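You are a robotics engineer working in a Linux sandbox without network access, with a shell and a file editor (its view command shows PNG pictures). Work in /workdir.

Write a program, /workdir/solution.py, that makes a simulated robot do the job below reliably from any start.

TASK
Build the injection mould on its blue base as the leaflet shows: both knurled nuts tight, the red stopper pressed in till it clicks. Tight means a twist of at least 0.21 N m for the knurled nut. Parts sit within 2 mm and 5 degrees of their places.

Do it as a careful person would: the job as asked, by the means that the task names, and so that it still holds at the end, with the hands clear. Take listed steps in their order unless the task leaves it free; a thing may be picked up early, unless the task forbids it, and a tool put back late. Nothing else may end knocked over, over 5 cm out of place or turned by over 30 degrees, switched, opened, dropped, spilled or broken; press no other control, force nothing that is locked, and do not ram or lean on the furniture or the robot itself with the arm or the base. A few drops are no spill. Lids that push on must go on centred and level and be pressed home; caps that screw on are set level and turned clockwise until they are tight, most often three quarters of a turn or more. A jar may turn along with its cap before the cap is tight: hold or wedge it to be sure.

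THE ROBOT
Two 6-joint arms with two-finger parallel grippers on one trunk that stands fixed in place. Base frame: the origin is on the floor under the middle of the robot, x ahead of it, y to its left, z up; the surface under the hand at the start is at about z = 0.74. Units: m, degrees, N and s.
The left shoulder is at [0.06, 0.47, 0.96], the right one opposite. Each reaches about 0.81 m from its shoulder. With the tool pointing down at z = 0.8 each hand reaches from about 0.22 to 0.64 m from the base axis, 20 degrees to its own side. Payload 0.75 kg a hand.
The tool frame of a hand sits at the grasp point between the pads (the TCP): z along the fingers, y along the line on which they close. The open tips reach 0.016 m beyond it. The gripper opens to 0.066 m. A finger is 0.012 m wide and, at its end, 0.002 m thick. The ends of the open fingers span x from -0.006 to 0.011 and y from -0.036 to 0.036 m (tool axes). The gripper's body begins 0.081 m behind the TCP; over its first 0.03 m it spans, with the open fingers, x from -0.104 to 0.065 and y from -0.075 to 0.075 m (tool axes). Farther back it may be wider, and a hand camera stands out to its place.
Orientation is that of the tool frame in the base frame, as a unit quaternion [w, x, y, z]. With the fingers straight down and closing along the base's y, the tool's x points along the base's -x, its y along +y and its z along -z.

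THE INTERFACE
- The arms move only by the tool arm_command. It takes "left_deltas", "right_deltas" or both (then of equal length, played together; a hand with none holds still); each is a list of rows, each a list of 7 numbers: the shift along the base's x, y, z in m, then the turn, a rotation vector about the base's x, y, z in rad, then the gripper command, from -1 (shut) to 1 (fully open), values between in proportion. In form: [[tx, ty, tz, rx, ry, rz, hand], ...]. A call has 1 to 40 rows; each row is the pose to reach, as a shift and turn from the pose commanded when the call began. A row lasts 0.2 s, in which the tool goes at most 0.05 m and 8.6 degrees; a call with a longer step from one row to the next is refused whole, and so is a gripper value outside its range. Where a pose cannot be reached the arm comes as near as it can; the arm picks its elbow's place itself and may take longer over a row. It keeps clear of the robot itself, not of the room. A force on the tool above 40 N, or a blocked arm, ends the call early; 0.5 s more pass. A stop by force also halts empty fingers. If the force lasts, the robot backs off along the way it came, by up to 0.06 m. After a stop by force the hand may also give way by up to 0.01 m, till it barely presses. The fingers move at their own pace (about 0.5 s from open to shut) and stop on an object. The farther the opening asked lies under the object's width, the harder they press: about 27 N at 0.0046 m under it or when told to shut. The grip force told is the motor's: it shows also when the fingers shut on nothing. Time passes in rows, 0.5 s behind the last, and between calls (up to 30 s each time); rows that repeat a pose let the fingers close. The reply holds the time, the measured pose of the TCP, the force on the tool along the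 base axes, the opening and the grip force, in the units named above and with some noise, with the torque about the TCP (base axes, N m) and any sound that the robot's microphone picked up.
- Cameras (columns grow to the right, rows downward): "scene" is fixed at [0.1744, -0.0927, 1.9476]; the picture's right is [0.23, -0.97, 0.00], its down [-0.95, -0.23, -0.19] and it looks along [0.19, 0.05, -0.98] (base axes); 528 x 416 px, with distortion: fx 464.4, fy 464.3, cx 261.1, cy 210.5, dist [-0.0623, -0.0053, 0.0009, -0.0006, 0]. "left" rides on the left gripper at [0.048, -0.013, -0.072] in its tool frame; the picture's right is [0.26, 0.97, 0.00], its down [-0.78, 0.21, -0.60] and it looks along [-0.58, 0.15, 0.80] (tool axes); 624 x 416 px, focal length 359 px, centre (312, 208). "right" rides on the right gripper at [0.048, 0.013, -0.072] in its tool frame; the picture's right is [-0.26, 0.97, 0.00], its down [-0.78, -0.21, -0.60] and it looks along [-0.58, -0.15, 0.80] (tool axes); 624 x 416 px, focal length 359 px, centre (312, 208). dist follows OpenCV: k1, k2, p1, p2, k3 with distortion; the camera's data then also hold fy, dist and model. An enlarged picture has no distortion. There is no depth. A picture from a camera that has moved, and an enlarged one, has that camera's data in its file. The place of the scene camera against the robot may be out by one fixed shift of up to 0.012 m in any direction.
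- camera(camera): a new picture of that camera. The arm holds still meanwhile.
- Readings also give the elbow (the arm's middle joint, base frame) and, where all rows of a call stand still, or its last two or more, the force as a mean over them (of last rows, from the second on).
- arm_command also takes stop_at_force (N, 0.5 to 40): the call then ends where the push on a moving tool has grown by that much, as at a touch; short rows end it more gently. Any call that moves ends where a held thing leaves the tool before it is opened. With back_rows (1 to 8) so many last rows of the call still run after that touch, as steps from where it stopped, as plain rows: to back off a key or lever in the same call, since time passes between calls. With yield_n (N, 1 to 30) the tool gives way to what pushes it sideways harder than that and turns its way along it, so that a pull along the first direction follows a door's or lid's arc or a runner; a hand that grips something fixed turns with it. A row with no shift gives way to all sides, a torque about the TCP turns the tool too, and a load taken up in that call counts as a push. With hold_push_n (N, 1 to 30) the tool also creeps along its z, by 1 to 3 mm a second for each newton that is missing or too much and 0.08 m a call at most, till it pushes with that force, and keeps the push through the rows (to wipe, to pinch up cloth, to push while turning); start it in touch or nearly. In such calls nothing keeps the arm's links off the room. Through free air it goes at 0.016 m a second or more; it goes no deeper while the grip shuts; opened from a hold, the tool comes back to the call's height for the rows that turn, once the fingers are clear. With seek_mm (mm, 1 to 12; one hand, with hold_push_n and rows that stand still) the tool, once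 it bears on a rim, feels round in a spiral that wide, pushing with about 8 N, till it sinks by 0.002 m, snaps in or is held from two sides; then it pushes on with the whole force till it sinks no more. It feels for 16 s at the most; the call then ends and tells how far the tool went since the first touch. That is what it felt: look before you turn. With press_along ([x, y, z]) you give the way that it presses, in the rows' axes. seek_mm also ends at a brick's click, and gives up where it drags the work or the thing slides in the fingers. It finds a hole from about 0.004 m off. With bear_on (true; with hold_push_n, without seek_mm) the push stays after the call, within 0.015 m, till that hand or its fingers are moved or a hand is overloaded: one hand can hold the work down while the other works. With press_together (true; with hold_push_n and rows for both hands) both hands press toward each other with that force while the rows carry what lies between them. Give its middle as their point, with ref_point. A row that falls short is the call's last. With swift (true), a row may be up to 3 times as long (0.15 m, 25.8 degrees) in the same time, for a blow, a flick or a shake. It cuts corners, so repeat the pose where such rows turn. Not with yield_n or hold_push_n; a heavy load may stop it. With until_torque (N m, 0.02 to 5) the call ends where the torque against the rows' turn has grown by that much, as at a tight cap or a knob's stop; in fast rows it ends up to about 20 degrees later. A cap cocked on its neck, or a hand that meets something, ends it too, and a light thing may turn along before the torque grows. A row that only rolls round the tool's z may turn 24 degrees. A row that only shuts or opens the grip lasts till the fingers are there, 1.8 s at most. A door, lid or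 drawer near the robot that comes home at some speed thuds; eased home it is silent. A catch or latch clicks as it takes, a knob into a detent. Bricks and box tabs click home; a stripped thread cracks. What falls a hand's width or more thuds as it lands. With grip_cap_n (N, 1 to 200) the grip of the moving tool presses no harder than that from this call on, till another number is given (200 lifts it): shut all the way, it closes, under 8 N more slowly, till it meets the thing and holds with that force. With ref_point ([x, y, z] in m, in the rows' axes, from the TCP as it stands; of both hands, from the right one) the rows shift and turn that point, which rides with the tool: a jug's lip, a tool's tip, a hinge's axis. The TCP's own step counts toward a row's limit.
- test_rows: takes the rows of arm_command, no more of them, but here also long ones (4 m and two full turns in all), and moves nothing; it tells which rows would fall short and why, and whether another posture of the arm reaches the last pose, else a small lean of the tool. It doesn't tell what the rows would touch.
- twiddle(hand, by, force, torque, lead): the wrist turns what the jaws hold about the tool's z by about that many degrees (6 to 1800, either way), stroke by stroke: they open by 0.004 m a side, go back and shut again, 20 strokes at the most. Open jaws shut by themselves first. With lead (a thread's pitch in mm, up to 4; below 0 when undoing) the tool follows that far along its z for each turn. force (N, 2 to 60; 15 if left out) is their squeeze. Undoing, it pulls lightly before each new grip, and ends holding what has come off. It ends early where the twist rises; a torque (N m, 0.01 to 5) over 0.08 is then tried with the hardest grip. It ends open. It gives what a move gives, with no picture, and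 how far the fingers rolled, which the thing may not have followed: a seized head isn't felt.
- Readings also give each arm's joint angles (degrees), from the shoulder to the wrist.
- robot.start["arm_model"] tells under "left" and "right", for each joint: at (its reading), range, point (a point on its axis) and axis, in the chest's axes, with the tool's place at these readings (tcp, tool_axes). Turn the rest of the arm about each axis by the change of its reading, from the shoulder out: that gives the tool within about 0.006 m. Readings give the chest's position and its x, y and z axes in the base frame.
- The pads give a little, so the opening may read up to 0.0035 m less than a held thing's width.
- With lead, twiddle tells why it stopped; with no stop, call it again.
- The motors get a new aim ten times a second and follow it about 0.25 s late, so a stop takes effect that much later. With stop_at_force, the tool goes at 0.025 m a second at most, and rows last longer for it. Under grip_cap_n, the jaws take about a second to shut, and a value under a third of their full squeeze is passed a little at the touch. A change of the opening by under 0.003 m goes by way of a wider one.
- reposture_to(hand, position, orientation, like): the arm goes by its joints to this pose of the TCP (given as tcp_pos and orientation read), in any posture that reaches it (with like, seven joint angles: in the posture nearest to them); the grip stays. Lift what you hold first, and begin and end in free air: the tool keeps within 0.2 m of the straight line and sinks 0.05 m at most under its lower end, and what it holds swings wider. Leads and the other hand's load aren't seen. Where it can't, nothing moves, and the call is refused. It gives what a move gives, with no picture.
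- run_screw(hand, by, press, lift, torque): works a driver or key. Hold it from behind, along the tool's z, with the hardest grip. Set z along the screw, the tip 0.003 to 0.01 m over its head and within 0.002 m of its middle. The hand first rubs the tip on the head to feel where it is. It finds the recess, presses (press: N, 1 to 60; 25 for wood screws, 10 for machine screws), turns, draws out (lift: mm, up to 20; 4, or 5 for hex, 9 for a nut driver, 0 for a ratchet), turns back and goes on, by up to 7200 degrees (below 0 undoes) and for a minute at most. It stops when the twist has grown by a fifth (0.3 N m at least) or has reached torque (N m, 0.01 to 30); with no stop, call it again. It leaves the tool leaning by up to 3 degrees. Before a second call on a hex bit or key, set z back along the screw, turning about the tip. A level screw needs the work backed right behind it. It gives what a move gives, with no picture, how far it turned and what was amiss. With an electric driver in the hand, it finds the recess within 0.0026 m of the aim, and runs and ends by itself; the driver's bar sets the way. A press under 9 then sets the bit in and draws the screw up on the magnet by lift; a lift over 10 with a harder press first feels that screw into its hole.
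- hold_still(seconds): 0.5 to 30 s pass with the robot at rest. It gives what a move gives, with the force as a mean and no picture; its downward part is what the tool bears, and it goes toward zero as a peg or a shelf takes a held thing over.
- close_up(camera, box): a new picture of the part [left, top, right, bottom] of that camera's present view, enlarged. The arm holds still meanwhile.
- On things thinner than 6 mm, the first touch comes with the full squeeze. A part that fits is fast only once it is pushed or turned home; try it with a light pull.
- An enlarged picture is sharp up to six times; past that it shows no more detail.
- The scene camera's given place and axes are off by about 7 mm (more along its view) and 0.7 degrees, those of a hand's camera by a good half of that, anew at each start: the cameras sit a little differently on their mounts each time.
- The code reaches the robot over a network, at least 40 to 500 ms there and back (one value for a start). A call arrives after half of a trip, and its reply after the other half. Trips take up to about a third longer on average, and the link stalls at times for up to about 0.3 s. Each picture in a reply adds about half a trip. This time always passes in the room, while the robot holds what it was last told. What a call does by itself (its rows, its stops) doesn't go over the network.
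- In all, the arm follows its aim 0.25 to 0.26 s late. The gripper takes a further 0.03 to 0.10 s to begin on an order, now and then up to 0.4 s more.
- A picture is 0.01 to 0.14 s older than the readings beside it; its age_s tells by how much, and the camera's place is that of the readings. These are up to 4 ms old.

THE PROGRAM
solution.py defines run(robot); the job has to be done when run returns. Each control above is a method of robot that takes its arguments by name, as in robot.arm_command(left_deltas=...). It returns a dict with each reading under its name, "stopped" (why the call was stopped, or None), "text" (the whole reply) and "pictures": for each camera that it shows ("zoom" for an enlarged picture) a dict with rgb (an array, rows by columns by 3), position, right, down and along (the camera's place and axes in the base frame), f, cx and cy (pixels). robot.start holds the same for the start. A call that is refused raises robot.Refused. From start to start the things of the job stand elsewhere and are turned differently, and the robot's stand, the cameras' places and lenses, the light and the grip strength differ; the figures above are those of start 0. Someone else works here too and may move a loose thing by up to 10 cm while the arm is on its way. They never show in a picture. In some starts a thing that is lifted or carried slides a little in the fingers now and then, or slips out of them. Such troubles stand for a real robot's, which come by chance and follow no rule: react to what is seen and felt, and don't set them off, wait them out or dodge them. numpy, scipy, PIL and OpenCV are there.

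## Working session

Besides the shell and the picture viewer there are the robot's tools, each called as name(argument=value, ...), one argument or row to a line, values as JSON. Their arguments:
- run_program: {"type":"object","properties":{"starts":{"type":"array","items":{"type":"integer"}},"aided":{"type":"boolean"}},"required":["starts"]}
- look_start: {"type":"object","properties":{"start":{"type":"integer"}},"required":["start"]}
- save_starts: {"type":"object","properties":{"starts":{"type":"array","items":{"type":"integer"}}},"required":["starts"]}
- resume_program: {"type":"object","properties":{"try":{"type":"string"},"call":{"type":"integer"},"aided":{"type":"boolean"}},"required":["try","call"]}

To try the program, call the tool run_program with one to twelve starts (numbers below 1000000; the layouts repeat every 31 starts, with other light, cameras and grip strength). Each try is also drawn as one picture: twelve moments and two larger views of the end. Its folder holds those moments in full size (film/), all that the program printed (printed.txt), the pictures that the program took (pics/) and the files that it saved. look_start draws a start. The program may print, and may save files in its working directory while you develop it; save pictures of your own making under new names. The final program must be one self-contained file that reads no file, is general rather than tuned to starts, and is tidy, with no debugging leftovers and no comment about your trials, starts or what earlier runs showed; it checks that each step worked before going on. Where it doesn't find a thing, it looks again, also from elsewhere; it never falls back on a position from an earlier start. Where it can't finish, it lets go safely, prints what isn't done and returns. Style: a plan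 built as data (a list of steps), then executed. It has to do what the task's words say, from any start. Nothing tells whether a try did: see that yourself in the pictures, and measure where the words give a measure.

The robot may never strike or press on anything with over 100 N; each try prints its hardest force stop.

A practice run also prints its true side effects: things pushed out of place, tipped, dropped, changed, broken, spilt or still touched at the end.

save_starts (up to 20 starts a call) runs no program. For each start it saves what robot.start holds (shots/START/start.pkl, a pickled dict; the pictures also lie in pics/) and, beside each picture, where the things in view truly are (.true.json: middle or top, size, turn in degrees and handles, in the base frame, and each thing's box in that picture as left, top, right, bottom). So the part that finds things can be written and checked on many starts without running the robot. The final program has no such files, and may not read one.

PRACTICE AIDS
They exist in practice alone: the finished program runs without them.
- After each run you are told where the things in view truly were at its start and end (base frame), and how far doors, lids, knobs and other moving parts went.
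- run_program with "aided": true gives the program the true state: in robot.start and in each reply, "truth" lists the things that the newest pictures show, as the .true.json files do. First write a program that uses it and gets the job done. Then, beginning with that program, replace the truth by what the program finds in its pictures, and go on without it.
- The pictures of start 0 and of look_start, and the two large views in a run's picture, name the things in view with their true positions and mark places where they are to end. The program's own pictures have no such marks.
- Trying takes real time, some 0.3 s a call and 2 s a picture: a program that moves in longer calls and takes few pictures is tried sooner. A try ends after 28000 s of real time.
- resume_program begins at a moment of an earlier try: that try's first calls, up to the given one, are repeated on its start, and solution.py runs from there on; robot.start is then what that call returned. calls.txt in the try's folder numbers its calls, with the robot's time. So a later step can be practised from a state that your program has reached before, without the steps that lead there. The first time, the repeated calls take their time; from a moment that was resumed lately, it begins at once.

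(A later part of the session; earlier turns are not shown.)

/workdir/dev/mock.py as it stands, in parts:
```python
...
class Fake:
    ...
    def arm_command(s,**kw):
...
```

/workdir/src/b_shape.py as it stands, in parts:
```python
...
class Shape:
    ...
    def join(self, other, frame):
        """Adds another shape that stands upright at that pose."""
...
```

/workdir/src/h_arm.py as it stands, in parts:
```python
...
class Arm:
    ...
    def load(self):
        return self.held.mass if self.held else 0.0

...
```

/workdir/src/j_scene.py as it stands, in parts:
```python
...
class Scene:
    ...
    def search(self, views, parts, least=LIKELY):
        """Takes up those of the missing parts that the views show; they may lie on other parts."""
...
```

```bash
cd /workdir && cat src/g_find.py; sed -n 1,45p src/f_calib.py
```

```text
# ---------------------------------------------------------------- finding parts

# Log ratios of red to green and of green to blue, against the table's.
HUES = {"blue": (-0.3, -0.47), "red": (0.81, 0.08), "orange": (0.47, 0.34), "yellow": (0.17, 0.58), "green": (-0.57, 0.39)}


class Relief:
    """The height of the highest thing over each square of a grid on the table."""

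    STEP, CORNER, CELLS = 1.5 * MM, np.array([0.0, -0.8]), (700, 1100)

    def __init__(self, things):
        self.heights = np.full(self.CELLS, TABLE, np.float32)
        solids = [carry(frame, corners) for shape, frame in things for corners in shape.solids()]
        for corners in sorted(solids, key=lambda c: c[:, 2].max()):
            fill(self.heights, ((corners[:, :2] - self.CORNER) / self.STEP)[:, ::-1], float(corners[:, 2].max()))
        self.grown = {0: self.heights}

    def under(self, points, margin=0):
        """The greatest height within margin (mm) of each point."""
        if margin not in self.grown:
            self.grown[margin] = cv2.dilate(self.heights, disc(2 * round(margin * MM / self.STEP) + 1))
        cells = np.clip(((points[..., :2] - self.CORNER) / self.STEP + 0.5).astype(int), 0, np.subtract(self.CELLS, 1))
        return self.grown[margin][cells[..., 0], cells[..., 1]]

    def clearance(self, frames, points, margin):
        """How far the points, carried by each of the frames, could sink before they touch."""
        points = points @ np.swapaxes(frames[..., :3, :3], -1, -2) + frames[..., None, :3, 3]
        return (points[..., 2] - self.under(points, margin)).min(-1)


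def disc(across):
    return cv2.getStructuringElement(cv2.MORPH_ELLIPSE, (int(across) // 2 * 2 + 1,) * 2)


def painted(view, paint):
    """Which pixels have that paint."""
    if paint not in view.masks:
        table, trays = view.backdrop
        red, green, blue = cv2.split(np.log((cv2.blur(view.tone, (3, 3)) - 15) / (table - 15)).astype(np.float32))
        a, b, light = red - green, green - blue, (red + green + blue) / 3
        scale = view.focal * MM / (view.eye[2] - TABLE + 0.03)
        if paint in HUES:
            x, y = np.divide(HUES[paint], norm(HUES[paint]) ** 2)
            mask = (a * x + b * y > 0.45) & (np.abs(b * x - a * y) < 0.3 * (a * x + b * y)) & ((paint != "green") | (b > 0.235))
        elif paint == "black":
            mask = (light < -0.45) & (np.abs(b) < 0.14) & (a < 0.12) & (a > np.where(light < -1.1, -0.36, -0.12))
        else:
            sharp = (cv2.morphologyEx(light, cv2.MORPH_GRADIENT, disc(3)) > 0.07).astype(np.uint8)
            apart = cv2.morphologyEx(sharp, cv2.MORPH_CLOSE, disc(9 * scale)) | view.silhouette(trays, np.eye(4))
            mask = (np.abs(a + 0.02) < 0.13) & (np.abs(b + 0.03) < 0.1) & (light > -1.0) & ((apart > 0) | (cv2.blur(b, (5, 5)) < -0.028))
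        view.masks[paint] = cv2.morphologyEx(mask.astype(np.uint8), cv2.MORPH_OPEN, disc(max(3, (6 if paint == "steel" else 2) * scale)))
    return view.masks[paint]


class Search:
    """Looks through some views for parts, other than the things that are known already."""

    def __init__(self, views, bench, floors, known, decoys=()):
        self.views, self.screens, self.decoys = views, [], decoys
        self.open = [view.free.copy() for view in views]
        local = np.stack(np.mgrid[-0.23:0.34:0.002, -0.52:0.68:0.002, 0:1], -1)[:, :, 0]
        self.allowed = on_table(local, -0.003)
        self.floor = carry(bench, local)
        self.floor[..., 2] = Relief(floors).under(self.floor)
        self.floors = floors
        for shape, frame in known:
            self.explain(shape, frame)

    def explain(self, shape, frame):
        self.screens.append((shape, frame))
        for view, mask in zip(self.views, self.open):
            mask[cv2.dilate(view.silhouette(shape, frame), np.ones((5, 5), np.uint8)) > 0] = 0

    def candidates(self, kind, height, count):
        """The places where the views agree most on a patch of the part's paint."""
        points = self.floor + Z * height
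        votes, seen = np.zeros((2, *points.shape[:2]), np.float32)
        for view, mask in zip(self.views, self.open):
            pixels = view.pixels(points)
            valid = view.holds(pixels) * view.sample(mask, pixels)
            votes += valid * view.sample(painted(view, kind.paint), pixels)
            seen += valid
        share, spread = self.allowed * votes / (seen + 0.5), kind.size[:2].min() / 0.002 * 0.35
        merit = cv2.GaussianBlur(share, (0, 0), spread) - 0.7 * cv2.GaussianBlur(share, (0, 0), 3 * spread)
        for _ in range(count):
            best = np.unravel_index(merit.argmax(), merit.shape)
            if merit[best] < 0.06:
                return
            place = self.floor[best]
            for _ in range(3):
                near = np.linalg.norm((self.floor - place)[..., :2], axis=2) < 0.6 * kind.size.max()
                place = np.average(self.floor[near], 0, share[near] ** 2 + 1e-6)
                merit[near] = 0
            yield place

    def best_at(self, kind, place):
        """The merit and pose of the likeliest way in which the part lies about that place."""
        views = clearest(self.views, self.open, place + 0.01 * Z, kind.size.max() / 2)
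        screens = nearby(self.screens, place, kind.size.max() / 2 + 0.07)
        if not views:
            return 0.0, None
        merit, frame = likeliest_pose(kind, place, views, Relief(self.floors + screens), screens + nearby(self.floors[1:], place, 0.1))
        return merit * 0.6 ** sum(norm(frame[:3, 3] - decoy) < 0.015 for decoy in self.decoys), frame

    def find(self, kinds):
        """A pose for as many of the kinds as can be made out, with the kind and the merit of each."""
        found, wanted = [], sorted(kinds, key=KINDS.index)
        while wanted:
            rivals = [kind for kind in wanted if kind.paint == wanted[0].paint and kind.size.max() > 0.8 * wanted[0].size.max()]
            wanted = [kind for kind in wanted if kind not in rivals]
            options = []
            heights = (0.014, 0.03) if SPRUE in rivals else (min(0.7 * rivals[0].size[2], 0.018),)
            for place in interleaved([self.candidates(rivals[0], height, len(rivals) + 4) for height in heights]):
                options += [(*self.best_at(kind, place), kind) for kind in dict.fromkeys(rivals)]
                if len(distinct(options, rivals, SURE)) == len(rivals):
                    break
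            for merit, frame, kind in distinct(options, rivals, LIKELY):
                found.append((kind, frame, merit))
                self.explain(kind.shape, frame)
        return found


SURE, LIKELY = 0.55, 0.32


def nearby(things, place, radius):
    return [(shape, frame) for shape, frame in things
            if ((carry(frame, np.vstack(shape.solids())) - place) @ spokes(16).T).min(0).max() < radius]


def interleaved(sources):
    """The places from each source in turn, leaving out those that came up before."""
    given = []
    for place in itertools.chain(*itertools.zip_longest(*sources)):
        if place is not None and all(norm(place - other) > 0.005 for other in given):
            given.append(place)
            yield place


def distinct(options, kinds, least):
    """The best options, one for each of the kinds and no two at one place."""
    chosen, kinds = [], list(kinds)
    for merit, frame, kind in sorted(options, key=lambda option: -option[0]):
        if merit > least and kind in kinds and all(norm(frame[:3, 3] - other[:3, 3]) > 0.9 * kind.size[:2].min() for _, other, _ in chosen):
            chosen.append((merit, frame, kind))
            kinds.remove(kind)
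    return chosen


def clearest(views, masks, place, radius, count=4):
    """The views that show most of what lies around a place, and show it largest."""
    def worth(k):
        pixels = views[k].pixels(place + radius * np.vstack([spokes(8), 0.4 * spokes(8)]))[None]
        shown = np.mean(views[k].holds(pixels) * views[k].sample(masks[k], pixels))
        return (shown - 0.3) * (views[k].focal / norm(views[k].eye - place)) ** 0.5
    return [views[k] for k in sorted(range(len(views)), key=worth, reverse=True)[:count] if worth(k) > 0]


def overlap(kind, frame, views):
    """How well the part's silhouettes and the patches of its paint cover each other."""
    both = either = 0
    for view in views:
        inside = view.silhouette(kind.shape, frame)
        rim = 2 * int(0.005 * view.focal / norm(view.eye - frame[:3, 3])) + 1
        paint = painted(view, kind.paint) & cv2.dilate(inside, np.ones((rim, rim), np.uint8))
        both += cv2.countNonZero(inside & paint & view.free)
        either += cv2.countNonZero((inside | paint) & view.free)
    return both / max(either, 1)


def poised(kind, frame, relief):
    """Whether a part at that pose rests on what lies under it, without sinking into it."""
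    points = carry(frame, kind.points)
    inner = carry(frame, kind.points * (1 - 0.005 / kind.size))
    touching = points[points[:, 2] < relief.under(points, 2) + 0.0025] - frame[:3, 3]
    sunk = np.mean(inner[:, 2] < relief.under(inner) - 0.001)
    return len(touching) > 0 and sunk < 0.02 and (touching @ spokes(12).T).max(0).min() > -0.002


def merit_of(kind, found, views, relief):
    covered = min(1, overlap(kind, found.frame, views) / (0.8 if kind.paint in HUES else 0.5))
    return found.score * (0.3 + 0.7 * covered) * (1 if poised(kind, found.frame, relief) else 0.82)


def lies(kind):
    """The turns in which a part may rest on a level face, in groups, upright first."""
    yaws = [rot(Z * angle * DEG) for angle in range(0, 180, 20 if kind.plate else 30)]
    upright = [np.eye(3)] if kind.round else yaws
    yield upright
    if not kind.plate:
        tips = [Y * 90] + ([] if kind.reversible else [-Y * 90]) + ([] if kind.round else [X * 90])
        yield [yaw @ rot(tip * DEG) for tip in tips for yaw in yaws]
        if not kind.reversible:
            yield [turn @ rot(np.pi * X) for turn in upright]


def likeliest_pose(kind, place, views, relief, screens):
    scale = np.mean([view.focal / norm(view.eye - place) for view in views])
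    wide = int(np.clip(0.2 * kind.size.max() * scale, 8, 30))

    def settled(guesses, prior):
        rough = sorted((fit(kind.shape, guess, views[:3], prior, None, screens, (wide, wide * 2 // 3)) for guess in guesses), key=lambda f: -f.score)
        fine = [fit(kind.shape, f.frame, views, prior, None, screens, (wide * 2 // 3, 5, 3)) for f in rough[:2 + len(rough) // 6]]
        return max(((merit_of(kind, f, views, relief), f.frame) for f in fine), key=lambda option: option[0])

    levels = np.unique(relief.under(place + np.vstack([0 * X, spokes(12)]) * (kind.size.max() / 2 + 0.004)))
    options = []
    for rank, turns in enumerate(lies(kind)):
        if all(merit < 0.7 for merit, _ in options):
            merit, frame = settled([kind.resting(turn, np.r_[place[:2], level]) for turn in turns
                                    for level in ([relief.under(place)] if kind.plate else levels)], stiffness(30, 30, 0.7, 1, 1, 40))
            options.append((merit - 0.03 * rank, frame))
    if max(merit for merit, _ in options) > 0.15 and (len(levels) > 1 or all(merit < 0.6 for merit, _ in options)):
        guesses = [frame for _, frame in options[:1 if kind.plate else 2]]
        if not kind.plate:
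            guesses += [kind.resting(rot(way * (35 if kind.round else 25) * DEG) @ frame[:3, :3], np.r_[place[:2], levels[0]])
                        for frame in guesses[:1 if kind.round else 2] for way in spokes(8)]
        merit, frame = settled(guesses, stiffness(30, 30, 5, 25, 25, 40))
        options.append((merit - 0.03, frame))
    return max(options, key=lambda option: option[0])


# ---------------------------------------------------------------- calibration

Shot = namedtuple("Shot", "picture q width")


class Sight:
    """Where an arm's tool and camera truly are at given joint readings."""

    def __init__(self, start, hand):
        self.linkage = Linkage(start["arm_model"][hand], start["chest position"])
        self.mount = inv(self.linkage.tool(self.linkage.read(start, hand))) @ camera_frame(start["pictures"][hand])
        self.backdrop = None  # the table's colour in this camera, and the trays

    def tool(self, q, load=0.0):
        return self.linkage.tool(q + self.linkage.bent(q, load))

    def readings_for(self, tool, load=0.0):
        true = self.linkage.angles(tool)
        return true - self.linkage.bent(true - self.linkage.errors[:6], load)

    def view(self, shot, load=0.0):
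        return View(shot.picture, self.tool(shot.q, load) @ self.mount, finger_solids(shot.width), self.mount, self.backdrop)

    def find_fingers(self, shots):
        """Places the camera on the hand by the outline of the open fingers."""
        edges, prior = finger_edges(shots[0].width), stiffness(6, 6, 6, 0.35, 0.35, 0.35)
        brightest = np.max([shot.picture["rgb"] for shot in shots], 0)
        backdrop = View(dict(shots[0].picture, rgb=np.clip(brightest, 70, 130)), self.mount)
        guesses = [shift(depth * MM * self.mount[:3, 2]) for depth in range(-16, 17, 4)]
        rough = max((locate(edges, guess, backdrop, prior, 0.015) for guess in guesses), key=lambda f: f.score)
        found = fit(edges, rough.frame, [View(shot.picture, self.mount) for shot in shots], prior, np.eye(4), reaches=(5, 3, 3))
        self.mount = inv(found.frame) @ self.mount
        return found.score > 0.6


def tray_and_table_rays(view, count=120):
    """Rays in the camera's frame through some pixels of tray green, and through some of plain light grey."""
    tone = np.log(cv2.blur(view.tone, (7, 7)))
    green = tone[..., 1] - (tone[..., 0] + tone[..., 2]) / 2
    tray = (tone[..., 1] - tone[..., 0] > 0.18) & (tone[..., 1] - tone[..., 2] > 0.04)
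    plain = (np.abs(green) < 0.07) & (tone[..., 1] > np.log(115)) & (cv2.morphologyEx(tone[..., 1], cv2.MORPH_GRADIENT, np.ones((25, 25))) < 0.1)
    found = [np.argwhere(mask & (view.free > 0))[:, ::-1] for mask in (tray, plain)]
    return [view.rays(pixels[::max(199, len(pixels) // count)]) @ view.frame[:3, :3] for pixels in found]
```

```bash
cd /workdir && export OMP_NUM_THREADS=1; python3 - <<'E'
import pickle
for run,rng in (('14',range(82,127)),('22',range(499,520))):
  log,notes=pickle.load(open(f'runs/017_start{run}/log.pkl','rb'))
  for i in rng:
    n,kw,r=log[i]
    if 'right_moment' in r:
        b=[t for t in r['truth'] if t['name']=='mould base']
        print(i,'%.1f'%r['time_s'],len(kw.get('right_deltas',[])),r['right_joint angles'][6],r['right_moment'][2],r['right_grip_width'],[(t['yaw'],t['foot_top_z'][0],t['tilt']) for t in r['truth'] if t['name'] in('knurled nut',) and t['centre'][2]>.8],[(t['centre'][:2],t['yaw']) for t in b],r.get('heard',''))
print(log[512][2]['text'])
E
```

```text
82 197.4 10 -1.9 0.02 0.0259 [] [([0.34, 0.044], -90.0)] 
83 199.1 5 -2.1 -0.1 0.0259 [] [([0.34, 0.044], -90.0)] 
84 200.7 1 -2.1 0.01 0.0379 [] [([0.34, 0.044], -90.0)] 
85 202.3 4 -2.1 0.04 0.0379 [] [([0.34, 0.044], -90.0)] 
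86 204.7 8 -159.3 -0.03 0.0379 [] [([0.34, 0.044], -90.0)] 
87 205.8 1 -159.8 -0.05 0.0266 [] [([0.34, 0.044], -90.0)] 
88 215.6 33 159.5 0.1 0.0264 [] [([0.34, 0.044], -90.0)] 
89 216.7 1 159.9 0.02 0.0374 [] [([0.34, 0.044], -90.0)] 
90 218.2 3 159.9 0.05 0.0374 [] [([0.34, 0.044], -90.0)] 
91 221.9 15 -159.3 -0.08 0.0374 [] [([0.34, 0.044], -90.0)] 
92 223.1 1 -159.7 -0.07 0.0259 [] [([0.34, 0.044], -90.0)] 
93 232.8 33 159.5 0.09 0.0259 [] [([0.34, 0.044], -90.0)] 
94 234.3 1 159.7 0.07 0.0379 [] [([0.34, 0.044], -90.0)] 
95 235.9 4 159.7 0.03 0.0379 [] [([0.34, 0.044], -90.0)] 
96 239.7 15 -159.3 0.01 0.0379 [] [([0.34, 0.044], -90.0)] 
97 240.8 1 -159.8 -0.05 0.0259 [] [([0.34, 0.043], -89.0)] 
98 251.4 33 159.4 0.08 0.0259 [] [([0.34, 0.043], -89.0)] 
99 252.5 1 159.5 0.06 0.0379 [] [([0.34, 0.043], -89.0)] 
100 253.9 3 159.5 -0.03 0.0379 [] [([0.34, 0.043], -89.0)] 
101 257.7 15 -159.8 -0.05 0.0379 [] [([0.34, 0.043], -89.0)] 
102 258.9 1 -159.9 0.01 0.0264 [] [([0.34, 0.043], -89.0)] 
103 267.0 33 159.4 0.07 0.0262 [] [([0.34, 0.043], -89.0)] 
104 268.2 1 159.5 0.06 0.0382 [] [([0.34, 0.043], -89.0)] 
105 269.8 4 159.6 -0.03 0.0382 [] [([0.34, 0.043], -89.0)] 
106 271.1 3 159.6 -0.02 0.0382 [] [([0.34, 0.043], -89.0)] 
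107 274.9 15 -159.2 -0.06 0.0382 [] [([0.34, 0.043], -89.0)] 
108 276.1 1 -159.8 -0.03 0.0269 [] [([0.34, 0.043], -89.0)] 
109 285.0 33 159.4 0.07 0.0266 [] [([0.34, 0.043], -89.0)] 
110 286.2 1 159.5 0.09 0.0377 [] [([0.34, 0.043], -89.0)] 
111 287.6 3 159.5 0.0 0.0377 [] [([0.34, 0.043], -89.0)] 
112 291.3 15 -159.6 -0.07 0.0377 [] [([0.34, 0.043], -89.0)] 
113 292.5 1 -159.9 0.01 0.0269 [] [([0.34, 0.043], -89.0)] 
114 299.8 33 159.3 0.1 0.0269 [] [([0.34, 0.043], -89.0)] 
115 301.0 1 159.7 0.07 0.0379 [] [([0.34, 0.043], -89.0)] 
116 302.4 3 159.7 -0.04 0.0379 [] [([0.34, 0.043], -89.0)] 
117 306.1 15 -159.2 -0.07 0.0379 [] [([0.34, 0.043], -89.0)] 
118 307.3 1 -159.7 -0.07 0.0269 [] [([0.34, 0.043], -89.0)] 
119 317.1 33 104.8 -0.29 0.0257 [] [([0.34, 0.043], -89.0)] 
120 322.1 28 122.7 -0.2 0.0259 [] [([0.34, 0.043], -89.0)] 
121 323.5 3 123.3 0.44 0.0259 [] [([0.34, 0.043], -89.0)] 
122 324.6 2 123.0 -0.17 0.0259 [] [([0.34, 0.043], -89.0)] 
123 325.8 1 122.6 -0.06 0.0379 [] [([0.34, 0.043], -89.0)] 
124 327.7 6 121.8 -0.04 0.0379 [] [([0.34, 0.043], -89.0)] 
125 328.7 0 121.8 -0.01 0.0379 [] [([0.34, 0.043], -89.0)] 
499 1167.9 0 -45.1 0.02 0.038 [] [([0.339, 0.004], -88.0)] 
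500 1176.9 0 -45.1 0.0 0.038 [] [([0.339, 0.004], -88.0)] 
501 1178.6 0 -45.1 0.02 0.038 [] [([0.339, 0.004], -88.0)] 
502 1180.2 0 -45.1 0.0 0.038 [] [([0.339, 0.004], -88.0)] 
503 1181.6 0 -45.1 0.01 0.038 [] [([0.339, 0.004], -88.0)] 
504 1183.1 0 -45.1 0.0 0.038 [] [([0.339, 0.004], -88.0)] 
505 1186.9 0 -45.1 0.04 0.038 [] [([0.339, 0.004], -88.0)] 
506 1188.1 0 -45.1 0.02 0.038 [] [([0.339, 0.004], -88.0)] 
507 1199.1 0 -45.1 0.01 0.038 [] [([0.339, 0.004], -88.0)] 
508 1200.3 0 -45.1 -0.03 0.038 [] [([0.339, 0.004], -88.0)] 
509 1201.8 0 -45.1 0.04 0.038 [] [([0.339, 0.004], -88.0)] 
510 1203.4 0 -45.1 -0.01 0.038 [] [([0.339, 0.004], -88.0)] 
511 1207.3 0 -45.1 -0.01 0.038 [] [([0.339, 0.004], -88.0)] 
512 1208.6 0 -45.1 -0.01 0.038 [] [([0.339, 0.004], -88.0)] 
513 1217.7 0 -45.1 -0.02 0.038 [] [([0.339, 0.004], -88.0)] 
514 1225.0 0 -45.1 0.0 0.038 [] [([0.339, 0.004], -88.0)] 
515 1226.4 0 -45.1 -0.02 0.038 [] [([0.339, 0.004], -88.0)] 
516 1227.5 0 -45.1 0.0 0.038 [] [([0.339, 0.004], -88.0)] 
517 1228.6 0 -45.1 -0.01 0.038 [] [([0.339, 0.004], -88.0)] 
518 1230.8 0 -45.1 0.02 0.038 [] [([0.339, 0.004], -88.0)] 
519 1232.0 0 -45.1 0.03 0.038 [] [([0.339, 0.004], -88.0)] 
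time_s: 1208.6
left_tcp_pos: [0.336, 0.0612, 0.8684]
left_orientation: [0.008, 0.787, -0.617, 0.004]
left_ft_force: [0.4, -1.1, 0.0]
left_mean force: [-0.14, -0.67, -0.06]
left_moment: [0.03, -0.02, -0.05]
left_grip_width: 0.0269
left_grasp_force: 27.2
left_joint angles: [55.7, 32.7, 0.0, 79.2, 0.7, 67.4, 159.1]
left_elbow: [0.18, 0.2952, 1.18]
right_tcp_pos: [0.2519, -0.4679, 1.0284]
right_orientation: [-0.002, -0.375, 0.927, 0.014]
right_ft_force: [0.3, -0.1, 0.5]
right_mean force: [0.42, -0.1, -0.32]
right_moment: [0.01, -0.03, -0.01]
right_grip_width: 0.038
right_grasp_force: 0.0
right_joint angles: [-0.9, -31.2, 0.0, 124.9, 1.4, 87.2, -45.1]
right_elbow: [-0.044, -0.468, 1.247]
left joints allow a turn about the tool's z of: [330.0, -10.0]
chest position: [0.0001, -0.0001, 0.96]
chest axes: [[1.0, 0.0, 0.0], [0.0, 1.0, 0.0], [0.0, 0.0, 1.0]]
```

```bash
cd /workdir && awk '$1>396 && $1<442' runs/017_start12/notes.txt | grep -E "follow|route" | tr -s ' ' | cut -c1-130; awk '$1>1249 && $1<1290' runs/017_start22/notes.txt | grep -E "follow|route" | tr -s ' ' | cut -c1-130; grep -h "route" runs/017_start22/notes.txt | cut -c17-110; awk '$1>706 && $1<727' runs/017_start12/notes.txt | grep -E "follow|route" | tr -s ' ' | cut -c1-130; cat dev/moves.py
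```

```text
 396.7 c200 p57 follow left 5 miss [ 2.1 -1.7 4.1] [ 0.01 -0.08 -0.69 0.23 0.35 0.14] F [3.7, -5.9, -1.2] w 4.8 
 399.3 c201 p57 follow left 9 miss [ 2.2 -1.3 3.4] [ 0.03 -0.08 -0.56 0.25 0.24 0.3 ] F [1.1, -1.4, 8.0] w 4.8 
 401.7 c202 p57 follow left 8 miss [-0.8 -4.8 6.8] [-0.32 -0.47 -0.49 -0.1 0.05 0.47] F [-4.8, 5.7, 5.2] w 4.8 
 403.4 c203 p57 follow left 5 miss [ 2.6 -1.4 1.6] [ 0.09 -0.1 -0.14 0.15 -0.49 0.37] F [2.6, -5.6, -2.7] w 4.8 
 406.4 c206 p59 follow left 10 miss [ 2.6 -1.8 6.4] [ 0.02 -0.46 -0.43 0.29 0.12 0.26] F [-1.6, 4.7, 8.3] w 4.8 
 408.0 c207 p59 follow left 4 miss [ 1.1 0.6 -1.1] [ 0.05 0.23 -0.21 0.21 0.13 0.16] F [0.6, -0.4, -2.9] w 4.8 
 410.6 c208 p59 follow left 9 miss [ 1.9 -1.9 6.2] [-0.03 -0.45 -0.39 0.25 0.16 0.08] F [-0.2, 0.5, 11.0] w 4.8 
 412.1 c209 p59 follow left 4 miss [ 1.4 -1. 1. ] [ 0.02 -0.1 -0.01 0.12 -0.39 0.2 ] F [3.2, -5.7, -3.1] w 4.8 
 414.7 c210 p59 follow left 9 miss [ 1.5 -2. 6.5] [-0.04 -0.56 -0.26 0.17 0.06 0.15] F [-3.3, 4.8, 8.1] w 4.8 
 416.3 c211 p59 follow left 4 miss [ 1.8 -1.7 1.9] [ 0.05 -0.19 -0.01 0.01 -0.56 0.05] F [2.6, -4.5, -3.3] w 4.8 
 419.4 c214 p61 follow left 10 miss [ 1.8 -2.2 6.6] [ 0.01 -0.37 -0.63 0.07 0.43 0.37] F [2.5, -4.5, 0.9] w 4.8 
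 420.9 c215 p61 follow left 4 miss [1.3 0.6 0.7] [ 0.14 -0.09 0.04 0.03 -0.07 0.17] F [0.8, -1.0, -1.8] w 4.8 
 423.5 c216 p61 follow left 9 miss [ 1.8 -0.8 6.5] [ 0.07 -0.66 -0.07 0.12 0.09 0.02] F [-3.6, 6.1, 7.9] w 4.8 
 425.1 c217 p61 follow left 4 miss [ 1.4 -0.5 0.9] [-0.04 -0.06 -0.06 0.37 -0.22 0. ] F [1.7, -3.6, -2.6] w 4.8 
 427.8 c218 p61 follow left 10 miss [ 1.8 -1.3 6.3] [-0.01 -0.49 -0.37 0.28 0.32 0.31] F [-2.0, 4.7, 9.1] w 4.8 
 429.4 c219 p61 follow left 4 miss [ 2.3 -1.9 1.4] [ 0. 0.1 -0.46 0.26 -0.2 0.47] F [1.4, -1.3, -2.7] w 4.8 
 432.4 c222 p63 follow left 10 miss [ 2.1 -1.7 6.2] [ 0. -0.44 -0.43 0.24 0.23 0.42] F [-0.4, 1.3, 9.8] w 4.8 
 434.1 c223 p63 follow left 5 miss [ 0.8 0.1 -0.4] [ 0.01 0.12 -0.14 0.21 0.05 0.21] F [1.1, -1.1, -1.7] w 4.8 
 436.7 c224 p63 follow left 9 miss [ 1.4 -1.8 6.3] [-0.04 -0.42 -0.48 0.16 0.38 0.21] F [-0.9, 1.0, 10.6] w 4.8 
 438.5 c225 p63 follow left 5 miss [ 0.7 -0.7 0.2] [-0.01 0.14 -0.31 0.08 0.09 0.21] F [3.0, -3.2, -1.6] w 4.8 
 441.1 c226 p63 follow left 9 miss [ 1.4 -1.1 2.3] [-0.01 0.01 -0.5 0.23 0.29 0.29] F [0.7, -0.9, 8.0] w 4.8 
1255.6 c527 p113 follow right 27 miss [0.2 1.1 0.7] [-0. 0.16 -0.43 0.17 0.35 -0.23] F [0.2, 1.4, 1.2] w 23.0 
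1259.4 c530 p115 follow right 9 miss [0.9 0.7 1.6] [-0. 0.01 -0.31 -0.14 0.16 -0.01] F [0.1, 1.2, 0.8] w 23.0 
1261.0 c531 p115 follow right 3 miss [0.6 1. 1.1] [ 0.01 0.15 -0.51 -0.09 0.43 -0.01] F [1.0, 0.6, 1.8] w 23.0 
1263.8 c532 p115 follow right 9 miss [2.4 3.6 7.6] [-0. -0.2 -1.03 -0.08 0.49 0.02] F [0.2, -0.1, 7.2] w 23.0 
1265.8 c533 p115 follow right 5 miss [0.9 0. 0.4] [ 0.04 0.12 -0.33 -0.49 0.34 0.19] F [-0.6, -1.2, -3.3] w 23.0 
1269.7 c536 p117 follow right 10 miss [2.5 3.9 8.1] [-0.02 -0.26 -1. 0.03 0.38 -0.07] F [-0.7, 0.2, 8.9] w 23.0 
1271.7 c537 p117 follow right 5 miss [ 0.7 -0.2 0.2] [ 0.03 0.01 -0.05 -0.42 0.01 0.03] F [1.5, 1.8, -2.6] w 23.0 
1274.7 c538 p117 follow right 10 miss [2. 2.8 7.4] [-0. -0.34 -0.78 -0.12 0.39 -0.02] F [0.5, -0.8, 6.0] w 23.0 
1276.5 c539 p117 follow right 4 miss [0.3 0.1 0.1] [-0.02 0.01 -0.01 0.04 -0.06 0. ] F [1.8, 1.3, -2.9] w 23.0 
1279.3 c540 p117 follow right 9 miss [ 0.5 1.1 -0. ] [-0.01 0.17 -0.25 0.1 -0.02 -0.01] F [0.4, 1.1, 0.9] w 23.0 
1282.1 c541 p117 follow right 9 miss [0.7 0.8 2.8] [-0.03 -0.17 -0.22 0.04 0.14 0.07] F [-1.3, -1.0, 4.1] w 23.0 
1283.9 c542 p117 follow right 4 miss [0.7 1.1 5.9] [ 0. -0.48 -0.31 -0.05 0.4 0. ] F [-4.4, -6.6, 6.1] w 23.0 
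1285.8 c543 p117 follow right 4 miss [-0.1 0.4 -0.5] [ 0.02 0.22 -0.37 0.01 0.45 0.01] F [0.6, 2.5, -4.7] w 22.9 
1289.0 c546 p119 follow right 6 miss [-0.1 0. 5.4] [ 0. -0.48 -0.41 -0.06 1.04 0.2 ] F [0.0, 0.0, 2.5] w 22.9 
 route spacer block [0, 42] 3.45 left lean 0 0 slack 70 106 roll 9 -3 tip [ 0.   0.  -2.6] che
 route spacer block [0, 1] 4.14 left lean 20 19 slack 97 72 roll -43 36 tip [2.22 0.   4.29] c
 route spacer block [0, 1] 4.03 left lean 9 9 slack 142 40 roll -4 28 tip [0.69 0.   7.46] che
 route spacer block [0, 1] 4.04 left lean 9 9 slack 143 40 roll -4 28 tip [0.69 0.   7.46] che
  route spacer block [0, 1] 3.82 left lean 0 0 slack 62 110 roll -32 30 tip [0.  0.  7.4] chec
  route ejector plate [0, 2] 6.59 left lean 0 0 slack 186 46 roll -130 26 tip [16.  0.  0.] ch
  route ejector pin [0, 1] 3.22 left lean 4 4 slack 180 61 roll 5 -3 tip [0.35 0.   6.52] chec
  route ejector pin [0, 1] 3.07 left lean 0 0 slack 183 73 roll -2 -1 tip [0.  0.  6.5] checke
  route retainer plate [0, 1] 5.45 left lean 1 0 slack 235 47 roll 62 26 tip [16.   0.  -2.5] 
  route return spring [0, 1] 4.41 left lean 5 4 slack 185 46 roll 2 27 tip [0.17 0.   0.71] ch
  route return spring [0, 1] 5.10 left lean 15 14 slack 27 42 roll -164 24 tip [-1.04  0.   -3
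  route core plate [0, 1] 4.43 left lean 10 9 slack 24 90 roll 68 32 tip [ 1.04  0.   -5.91] c
  route core insert [0, 1] 4.16 left lean 5 4 slack 64 60 roll 2 -3 tip [0.31 0.   0.81] check
  route core insert [0, 1] 3.88 left lean 0 0 slack 262 71 roll 4 -1 tip [0.  0.  0.8] checked
  route cavity plate [0, 1] 3.78 right lean 0 0 slack 251 45 roll 58 -28 tip [ 0.   0.  -7.5] 
  route guide bush [0, 1] 4.11 right lean 0 0 slack 242 89 roll 5 -2 tip [0.  0.  4.6] checked
  route guide bush [0, 1] 5.06 right lean 15 14 slack 314 49 roll -98 3 tip [0.91 0.   7.72] c
  route top plate [0, 1] 4.61 right lean 10 9 slack 34 73 roll -70 -34 tip [ 0.69  0.   -3.44]
  route knurled nut [0, 1] 3.57 right lean 0 0 slack 218 88 roll -4 -2 tip [-2.5  0.  -3.5] ch
   route knurled nut [0, 9, 1] 9.26 right lean 35 34 slack 68 43 roll -104 116 tip [-4.34  0. 
   route knurled nut [0, 9, 1] 9.24 right lean 29 29 slack 75 33 roll -25 -55 tip [-0.42  0.  
   route knurled nut [0, 1] 4.22 left lean 0 0 slack 16 100 roll -2 1 tip [-2.5  0.  -3.5] che
   route sprue bush [0, 1] 4.24 right lean 25 24 slack 51 132 roll 10 -1 tip [1.69 0.   5.87] 
   route locating ring [0, 1] 5.28 right lean 24 24 slack 46 133 roll 0 0 tip [ 0.85  0.   -0.
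   route dust stopper [0, 1] 3.74 right lean 0 0 slack 245 37 roll -1 1 tip [ 0.   0.  -0.4] c
 706.6 c369 p99 follow left 3 miss [ 1.2 -1.6 2.5] [ 0.03 -0.25 -0.01 -0.08 -0.4 0.27] F [4.4, -7.0, -4.8] w 56.0 
 708.2 c370 p99 follow left 4 miss [ 1.1 -0.4 0.9] [ 0. -0.06 -0.06 0.21 -0.14 0.25] F [1.5, -1.7, -6.5] w 56.0 
 709.6 c373 p101 follow left 2 miss [-0.5 0.1 -1.7] [-0.01 0.2 -0.03 -0.07 0.02 -0. ] F [-2.0, 3.8, -2.3] w 56.0 
 710.8 c374 p101 follow left 2 miss [ 1.7 -0.7 0.5] [ 0.03 0.04 -0.18 0.22 -0.21 0.42] F [0.7, -0.3, -4.3] w 56.0 
 712.1 c375 p101 follow left 3 miss [ 0.7 -1.1 0.2] [-0.01 -0.01 -0.01 0.02 -0.36 0.56] F [-0.8, 1.9, -4.6] w 56.0 
 713.5 c376 p101 follow left 3 miss [ 0.9 -1.2 0.3] [ 0.01 0.01 -0.05 -0.02 -0.34 0.59] F [0.0, -0.5, -4.3] w 56.0 
 714.8 c377 p101 follow left 3 miss [ 0.7 -1. 0.2] [ 0.01 -0. -0.01 -0.02 -0.32 0.6 ] F [1.2, -1.7, -4.2] w 56.0 
 716.2 c378 p101 follow left 3 miss [ 0.7 -1.1 0.3] [-0. -0.01 -0.01 -0.01 -0.35 0.57] F [-1.1, 2.2, -4.6] w 56.0 
 717.6 c379 p101 follow left 3 miss [ 0.9 -0.8 0.2] [ 0.03 -0. -0.02 -0. -0.29 0.58] F [0.7, -1.0, -4.7] w 56.0 
 718.9 c380 p101 follow left 3 miss [-0. -1.1 0.2] [-0.02 -0. -0.02 -0.15 -0.22 0.49] F [-0.8, 1.8, -4.0] w 56.0 
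 720.1 c381 p101 follow left 2 miss [0.3 0.4 1. ] [ 0.01 -0.03 -0.16 0.12 0.28 0.25] F [-2.8, 4.7, -4.3] w 56.0 
 721.2 c382 p101 follow left 2 miss [ 0.7 -0.5 1.3] [-0.01 0.03 -0.31 0.15 0.21 0.14] F [-2.9, 4.6, -4.6] w 56.0 
 722.5 c383 p101 follow left 2 miss [ 1. -1.5 1. ] [-0. -0. -0.19 0.01 -0.24 0.28] F [-0.2, 0.3, -3.7] w 56.0 
 723.9 c384 p101 follow left 3 miss [ 0.7 -1. 0.2] [ 0. -0.01 -0.01 -0.01 -0.33 0.27] F [1.1, -2.2, -4.0] w 56.0 
 725.0 c385 p101 follow left 2 miss [ 0.9 -1.3 0.2] [-0. -0. -0.01 0. -0.44 0.27] F [2.7, -3.6, -4.8] w 56.0 
 726.2 c386 p101 follow left 2 miss [ 0.9 -1.3 0.2] [-0.01 -0.01 -0. 0.01 -0.44 0.2 ] F [0.1, -0.7, -5.0] w 56.0 
"""collects (hand, q before, aims, q after, grip force, width) for each arm_command of the runs"""
import sys;sys.path.insert(0,'dev')
from tools import *
def moves(runs):
    g=sys.modules['__main__'].__dict__;out=[]
    for run in runs:
        log,_=runlog(run);st=log[0][2]
        for h in('left','right'):
            L=g['Linkage'](st['arm_model'][h],st['chest position']);aim=None;q=L.read(st,h)
            for i,(c,kw,r) in enumerate(log[1:]):
                if isinstance(r,str) or h+'_tcp_pos' not in r: continue
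                q1=L.read(r,h)
                if c=='reposture_to' and kw['hand']==h: aim=g['pose'](g['Rotation'].from_quat(np.roll(kw['orientation'],-1)).as_matrix(),kw['position'])
                elif c=='twiddle' and kw['hand']==h: aim=None
                elif h+'_deltas' in kw and aim is not None:
                    T=[aim]+[g['nudge'](aim,np.array(d[:6])) for d in kw[h+'_deltas']];aim=L.tool(q1) if r['stopped'] else T[-1]
                    if not r['stopped']: out.append(dict(run=run,h=h,L=L,i=i+1,q0=q,q1=q1,aims=L.angles(np.array(T)),w=r[h+'_grip_width'],gf=r[h+'_grasp_force'],F=r[h+'_ft_force'],M=r[h+'_moment'],both='left_deltas' in kw and 'right_deltas' in kw))
                q=q1
    return out
```

```bash
cd /workdir && cat > dev/bias.py <<'E'
import re,sys,numpy as np
np.set_printoptions(suppress=True,linewidth=200,precision=2)
for run in sys.argv[1:]:
    seg={'left':[], 'right':[]}
    def flush(why):
        for h,v in seg.items():
            if len(v)>3: print(run,h,len(v),'mean',np.median(v,0),'sd',1.48*np.median(np.abs(v-np.median(v,0)),0)[:3])
            v.clear()
        print('  --',why)
    for l in open(f'runs/{run.replace("_","_start")}/notes.txt'):
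        m=re.search(r'follow (\w+) (\d+) miss \[(.*?)\] \[(.*?)\]',l)
        if m:
            x=np.array((m[3]+' '+m[4]).split(),float)
            if abs(x[2])<4: seg[m[1]].append(x)
        if 'stopped in row' in l and max(map(len,seg.values()))>3: flush(l[:7]+re.search(r'\(\w+ hand\)',l)[0])
    flush('end')
E
python3 dev/bias.py 017_22 017_12 017_1
```

```text
017_22 left 27 mean [-0.2   0.3   0.2   0.01 -0.04  0.04 -0.03  0.04 -0.01] sd [0.59 0.59 0.44]
017_22 right 14 mean [-0.05 -0.15 -0.2  -0.02 -0.06  0.11 -0.04 -0.17 -0.12] sd [0.37 0.3  0.59]
  --  197.8 (left hand)
017_22 left 118 mean [ 0.1  -0.1   0.    0.   -0.03  0.04  0.02 -0.09  0.01] sd [0.59 0.59 1.04]
017_22 right 63 mean [ 0.1   0.3  -0.1  -0.01  0.06 -0.05  0.04  0.01  0.  ] sd [0.89 0.74 0.89]
  --  962.6 (right hand)
017_22 left 42 mean [ 0.8   0.85 -1.4   0.17 -0.01  0.28 -0.12 -0.41  0.27] sd [0.74 1.11 1.48]
017_22 right 10 mean [-0.25  0.35  0.   -0.01  0.   -0.03  0.14  0.11 -0.17] sd [0.67 0.96 1.63]
  -- 1217.7 (left hand)
017_22 right 32 mean [ 0.5   0.7   0.65  0.02  0.09 -0.26 -0.07  0.34  0.1 ] sd [0.59 0.59 0.89]
  -- end
017_12 left 18 mean [ 0.15 -0.1   0.1  -0.01 -0.01 -0.01  0.03  0.04 -0.04] sd [0.59 0.52 0.59]
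017_12 right 13 mean [ 0.3   0.    0.2  -0.04  0.04 -0.15  0.01  0.04 -0.02] sd [0.44 0.3  0.59]
  --  125.1 (right hand)
017_12 left 164 mean [ 0.9  -0.7   0.3   0.    0.07 -0.18  0.05 -0.06  0.26] sd [0.74 0.59 0.89]
017_12 right 84 mean [ 0.1   0.1  -0.2   0.    0.03 -0.03  0.01  0.03  0.  ] sd [0.44 0.44 0.89]
  --  889.9 (right hand)
017_12 right 26 mean [ 0.5  -0.4   0.05 -0.01 -0.01  0.01 -0.08 -0.04  0.  ] sd [0.52 0.44 0.52]
  -- 1059.6 (right hand)
017_12 right 7 mean [-0.5   0.1   0.2   0.02  0.    0.09 -0.11  0.09 -0.12] sd [0.3  0.15 1.04]
  -- 1094.5 (right hand)
017_12 left 38 mean [ 0.35 -0.35  0.75  0.    0.06 -0.28  0.16  0.29  0.25] sd [1.26 0.67 0.96]
017_12 right 14 mean [ 0.25 -0.05 -0.4   0.01 -0.02  0.07  0.06 -0.01 -0.05] sd [0.59 0.59 0.52]
  -- 1344.1 (left hand)
017_12 right 12 mean [-0.05  0.1  -0.15  0.    0.06 -0.05 -0.26 -0.06  0.09] sd [0.67 0.52 0.67]
  -- 1402.2 (right hand)
017_12 right 19 mean [-0.1  -0.1   0.   -0.01  0.02 -0.01  0.01  0.1  -0.03] sd [0.3  0.44 0.3 ]
  -- end
017_1 left 204 mean [ 0.   -0.1   0.2   0.   -0.04  0.03 -0.03 -0.01  0.03] sd [0.59 0.59 0.74]
017_1 right 141 mean [ 0.3  -0.1  -0.2  -0.03 -0.01  0.04  0.01 -0.07 -0.11] sd [0.59 0.59 0.44]
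  -- end
```

```bash
cd /workdir && export OMP_NUM_THREADS=1
python3 dev/v.py 017_1 72r 75r 76r 78:2r 016_3 31:2r 33:2r 36r 38r 39r && cp /tmp/m.png /tmp/m1.png; python3 - <<'E'
import pickle
log,notes=pickle.load(open('runs/017_start1/log.pkl','rb'))
last=None
for i in range(240,302):
    n,kw,r=log[i]
    x=[(t['centre'],t['tilt']) for t in r['truth'] if t['name']=='ejector pin']
    if x!=last: print(i,x)
    last=x
E
```

```text
240 [([0.343, 0.022, 0.796], 3), ([0.343, -0.012, 0.796], 3)]
242 [([0.344, 0.02, 0.796], 6), ([0.343, -0.014, 0.796], 5)]
243 [([0.343, 0.023, 0.795], 0), ([0.343, -0.011, 0.795], 0)]
245 [([0.343, 0.023, 0.795], 1), ([0.343, -0.011, 0.795], 1)]
246 [([0.343, 0.023, 0.795], 0), ([0.343, -0.011, 0.795], 0)]
258 [([0.343, 0.023, 0.795], 0), ([0.343, -0.01, 0.795], 0)]
260 [([0.342, 0.023, 0.795], 0), ([0.333, -0.01, 0.802], 1)]
261 [([0.342, 0.023, 0.795], 0), ([0.333, -0.009, 0.799], 1)]
262 [([0.342, 0.023, 0.795], 0), ([0.339, -0.005, 0.799], 1)]
263 [([0.342, 0.023, 0.795], 0), ([0.343, -0.008, 0.807], 0)]
266 [([0.342, 0.023, 0.795], 0), ([0.344, -0.009, 0.799], 2)]
267 [([0.342, 0.023, 0.795], 0), ([0.343, -0.012, 0.806], 2)]
268 [([0.342, 0.023, 0.795], 0), ([0.343, -0.01, 0.799], 5)]
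269 [([0.342, 0.023, 0.795], 0), ([0.343, -0.011, 0.806], 5)]
270 [([0.342, 0.023, 0.795], 0), ([0.344, -0.01, 0.799], 7)]
271 [([0.342, 0.023, 0.795], 0), ([0.354, 0.019, 0.771], 90)]
288 [([0.325, 0.007, 0.826], 0), ([0.354, 0.019, 0.771], 90)]
291 [([0.343, -0.01, 0.811], 0), ([0.354, 0.019, 0.771], 90)]
292 [([0.334, -0.011, 0.807], 1), ([0.352, 0.017, 0.775], 81)]
293 [([0.332, -0.011, 0.799], 1), ([0.352, 0.018, 0.771], 90)]
294 [([0.334, -0.016, 0.8], 2), ([0.347, 0.018, 0.771], 90)]
295 [([0.342, -0.011, 0.807], 2), ([0.354, 0.02, 0.772], 93)]
298 [([0.343, -0.011, 0.796], 2), ([0.354, 0.02, 0.772], 93)]
299 [([0.343, -0.01, 0.795], 0), ([0.354, 0.02, 0.772], 93)]
```

View /tmp/m1.png

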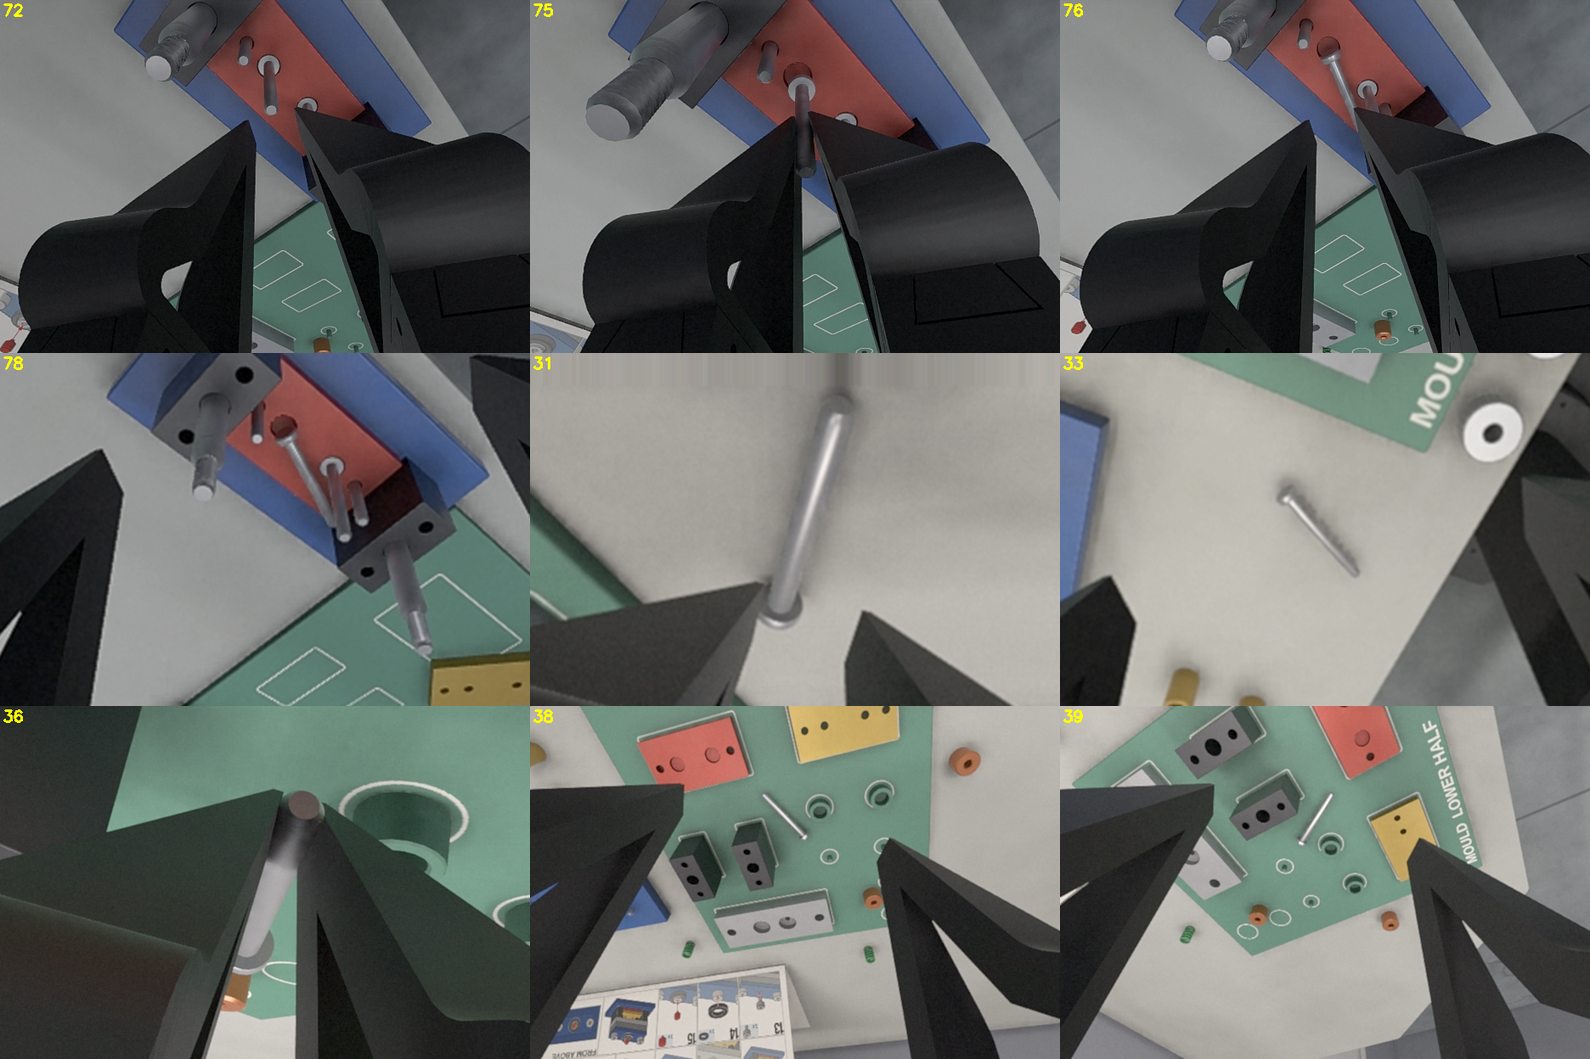

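```bash
cd /workdir && sed -n 116,121p runs/017_start14/calls.txt | cut -c1-150; cat > solution.py <<'E'
import numpy as np
from scipy.spatial.transform import Rotation as R
def run(robot):
    r=robot.start;ax=R.from_quat(np.roll(r['right_orientation'],-1)).as_matrix()[:,2];aim=[r['right_joint angles'][6]];out=[]
    def roll(d,pace=3,g=-1,**kw):
        n=int(abs(d)/pace-1e-6)+1
        r=robot.arm_command(right_deltas=[[0,0,0,*(ax*np.radians(d)*k/n).tolist(),g] for k in range(1,n+1)],**kw)
        q=r['right_joint angles'][6];aim[0]=q if r['stopped'] else aim[0]+d
        out.append('%.0f/%.1f %.2f w%.1f%s%s'%(q,aim[0]-q,r['right_moment'][2],r['right_grip_width']*1e3,' STOP' if r['stopped'] else '',r.get('heard','')));return r
    def say(t): print(t,' | '.join(out));out.clear()
    t=r['time_s'];r=roll(210,23);print('t',r['time_s']-t)
    for k in range(30): roll(3)
    say('tighten')
    def undo():
        for d in [-1]*8+[-3]*6: roll(d)
        roll(-150,20);say('undo')
    undo()
    t=roll(-60,20,grip_cap_n=19)['time_s'];r=roll(165-aim[0],23,until_torque=0.12);print('t',r['time_s']-t,r['right_grasp_force']);say('fast weak')
    undo()
    roll(60-aim[0],20)
    for k in range(28): roll(3)
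    say('tighten weak')
    undo()
E
```

```text
116 302.4 s arm_command
117 306.1 s arm_command
118 307.3 s arm_command
119 317.1 s arm_command
120 322.1 s arm_command
121 323.5 s arm_command
```

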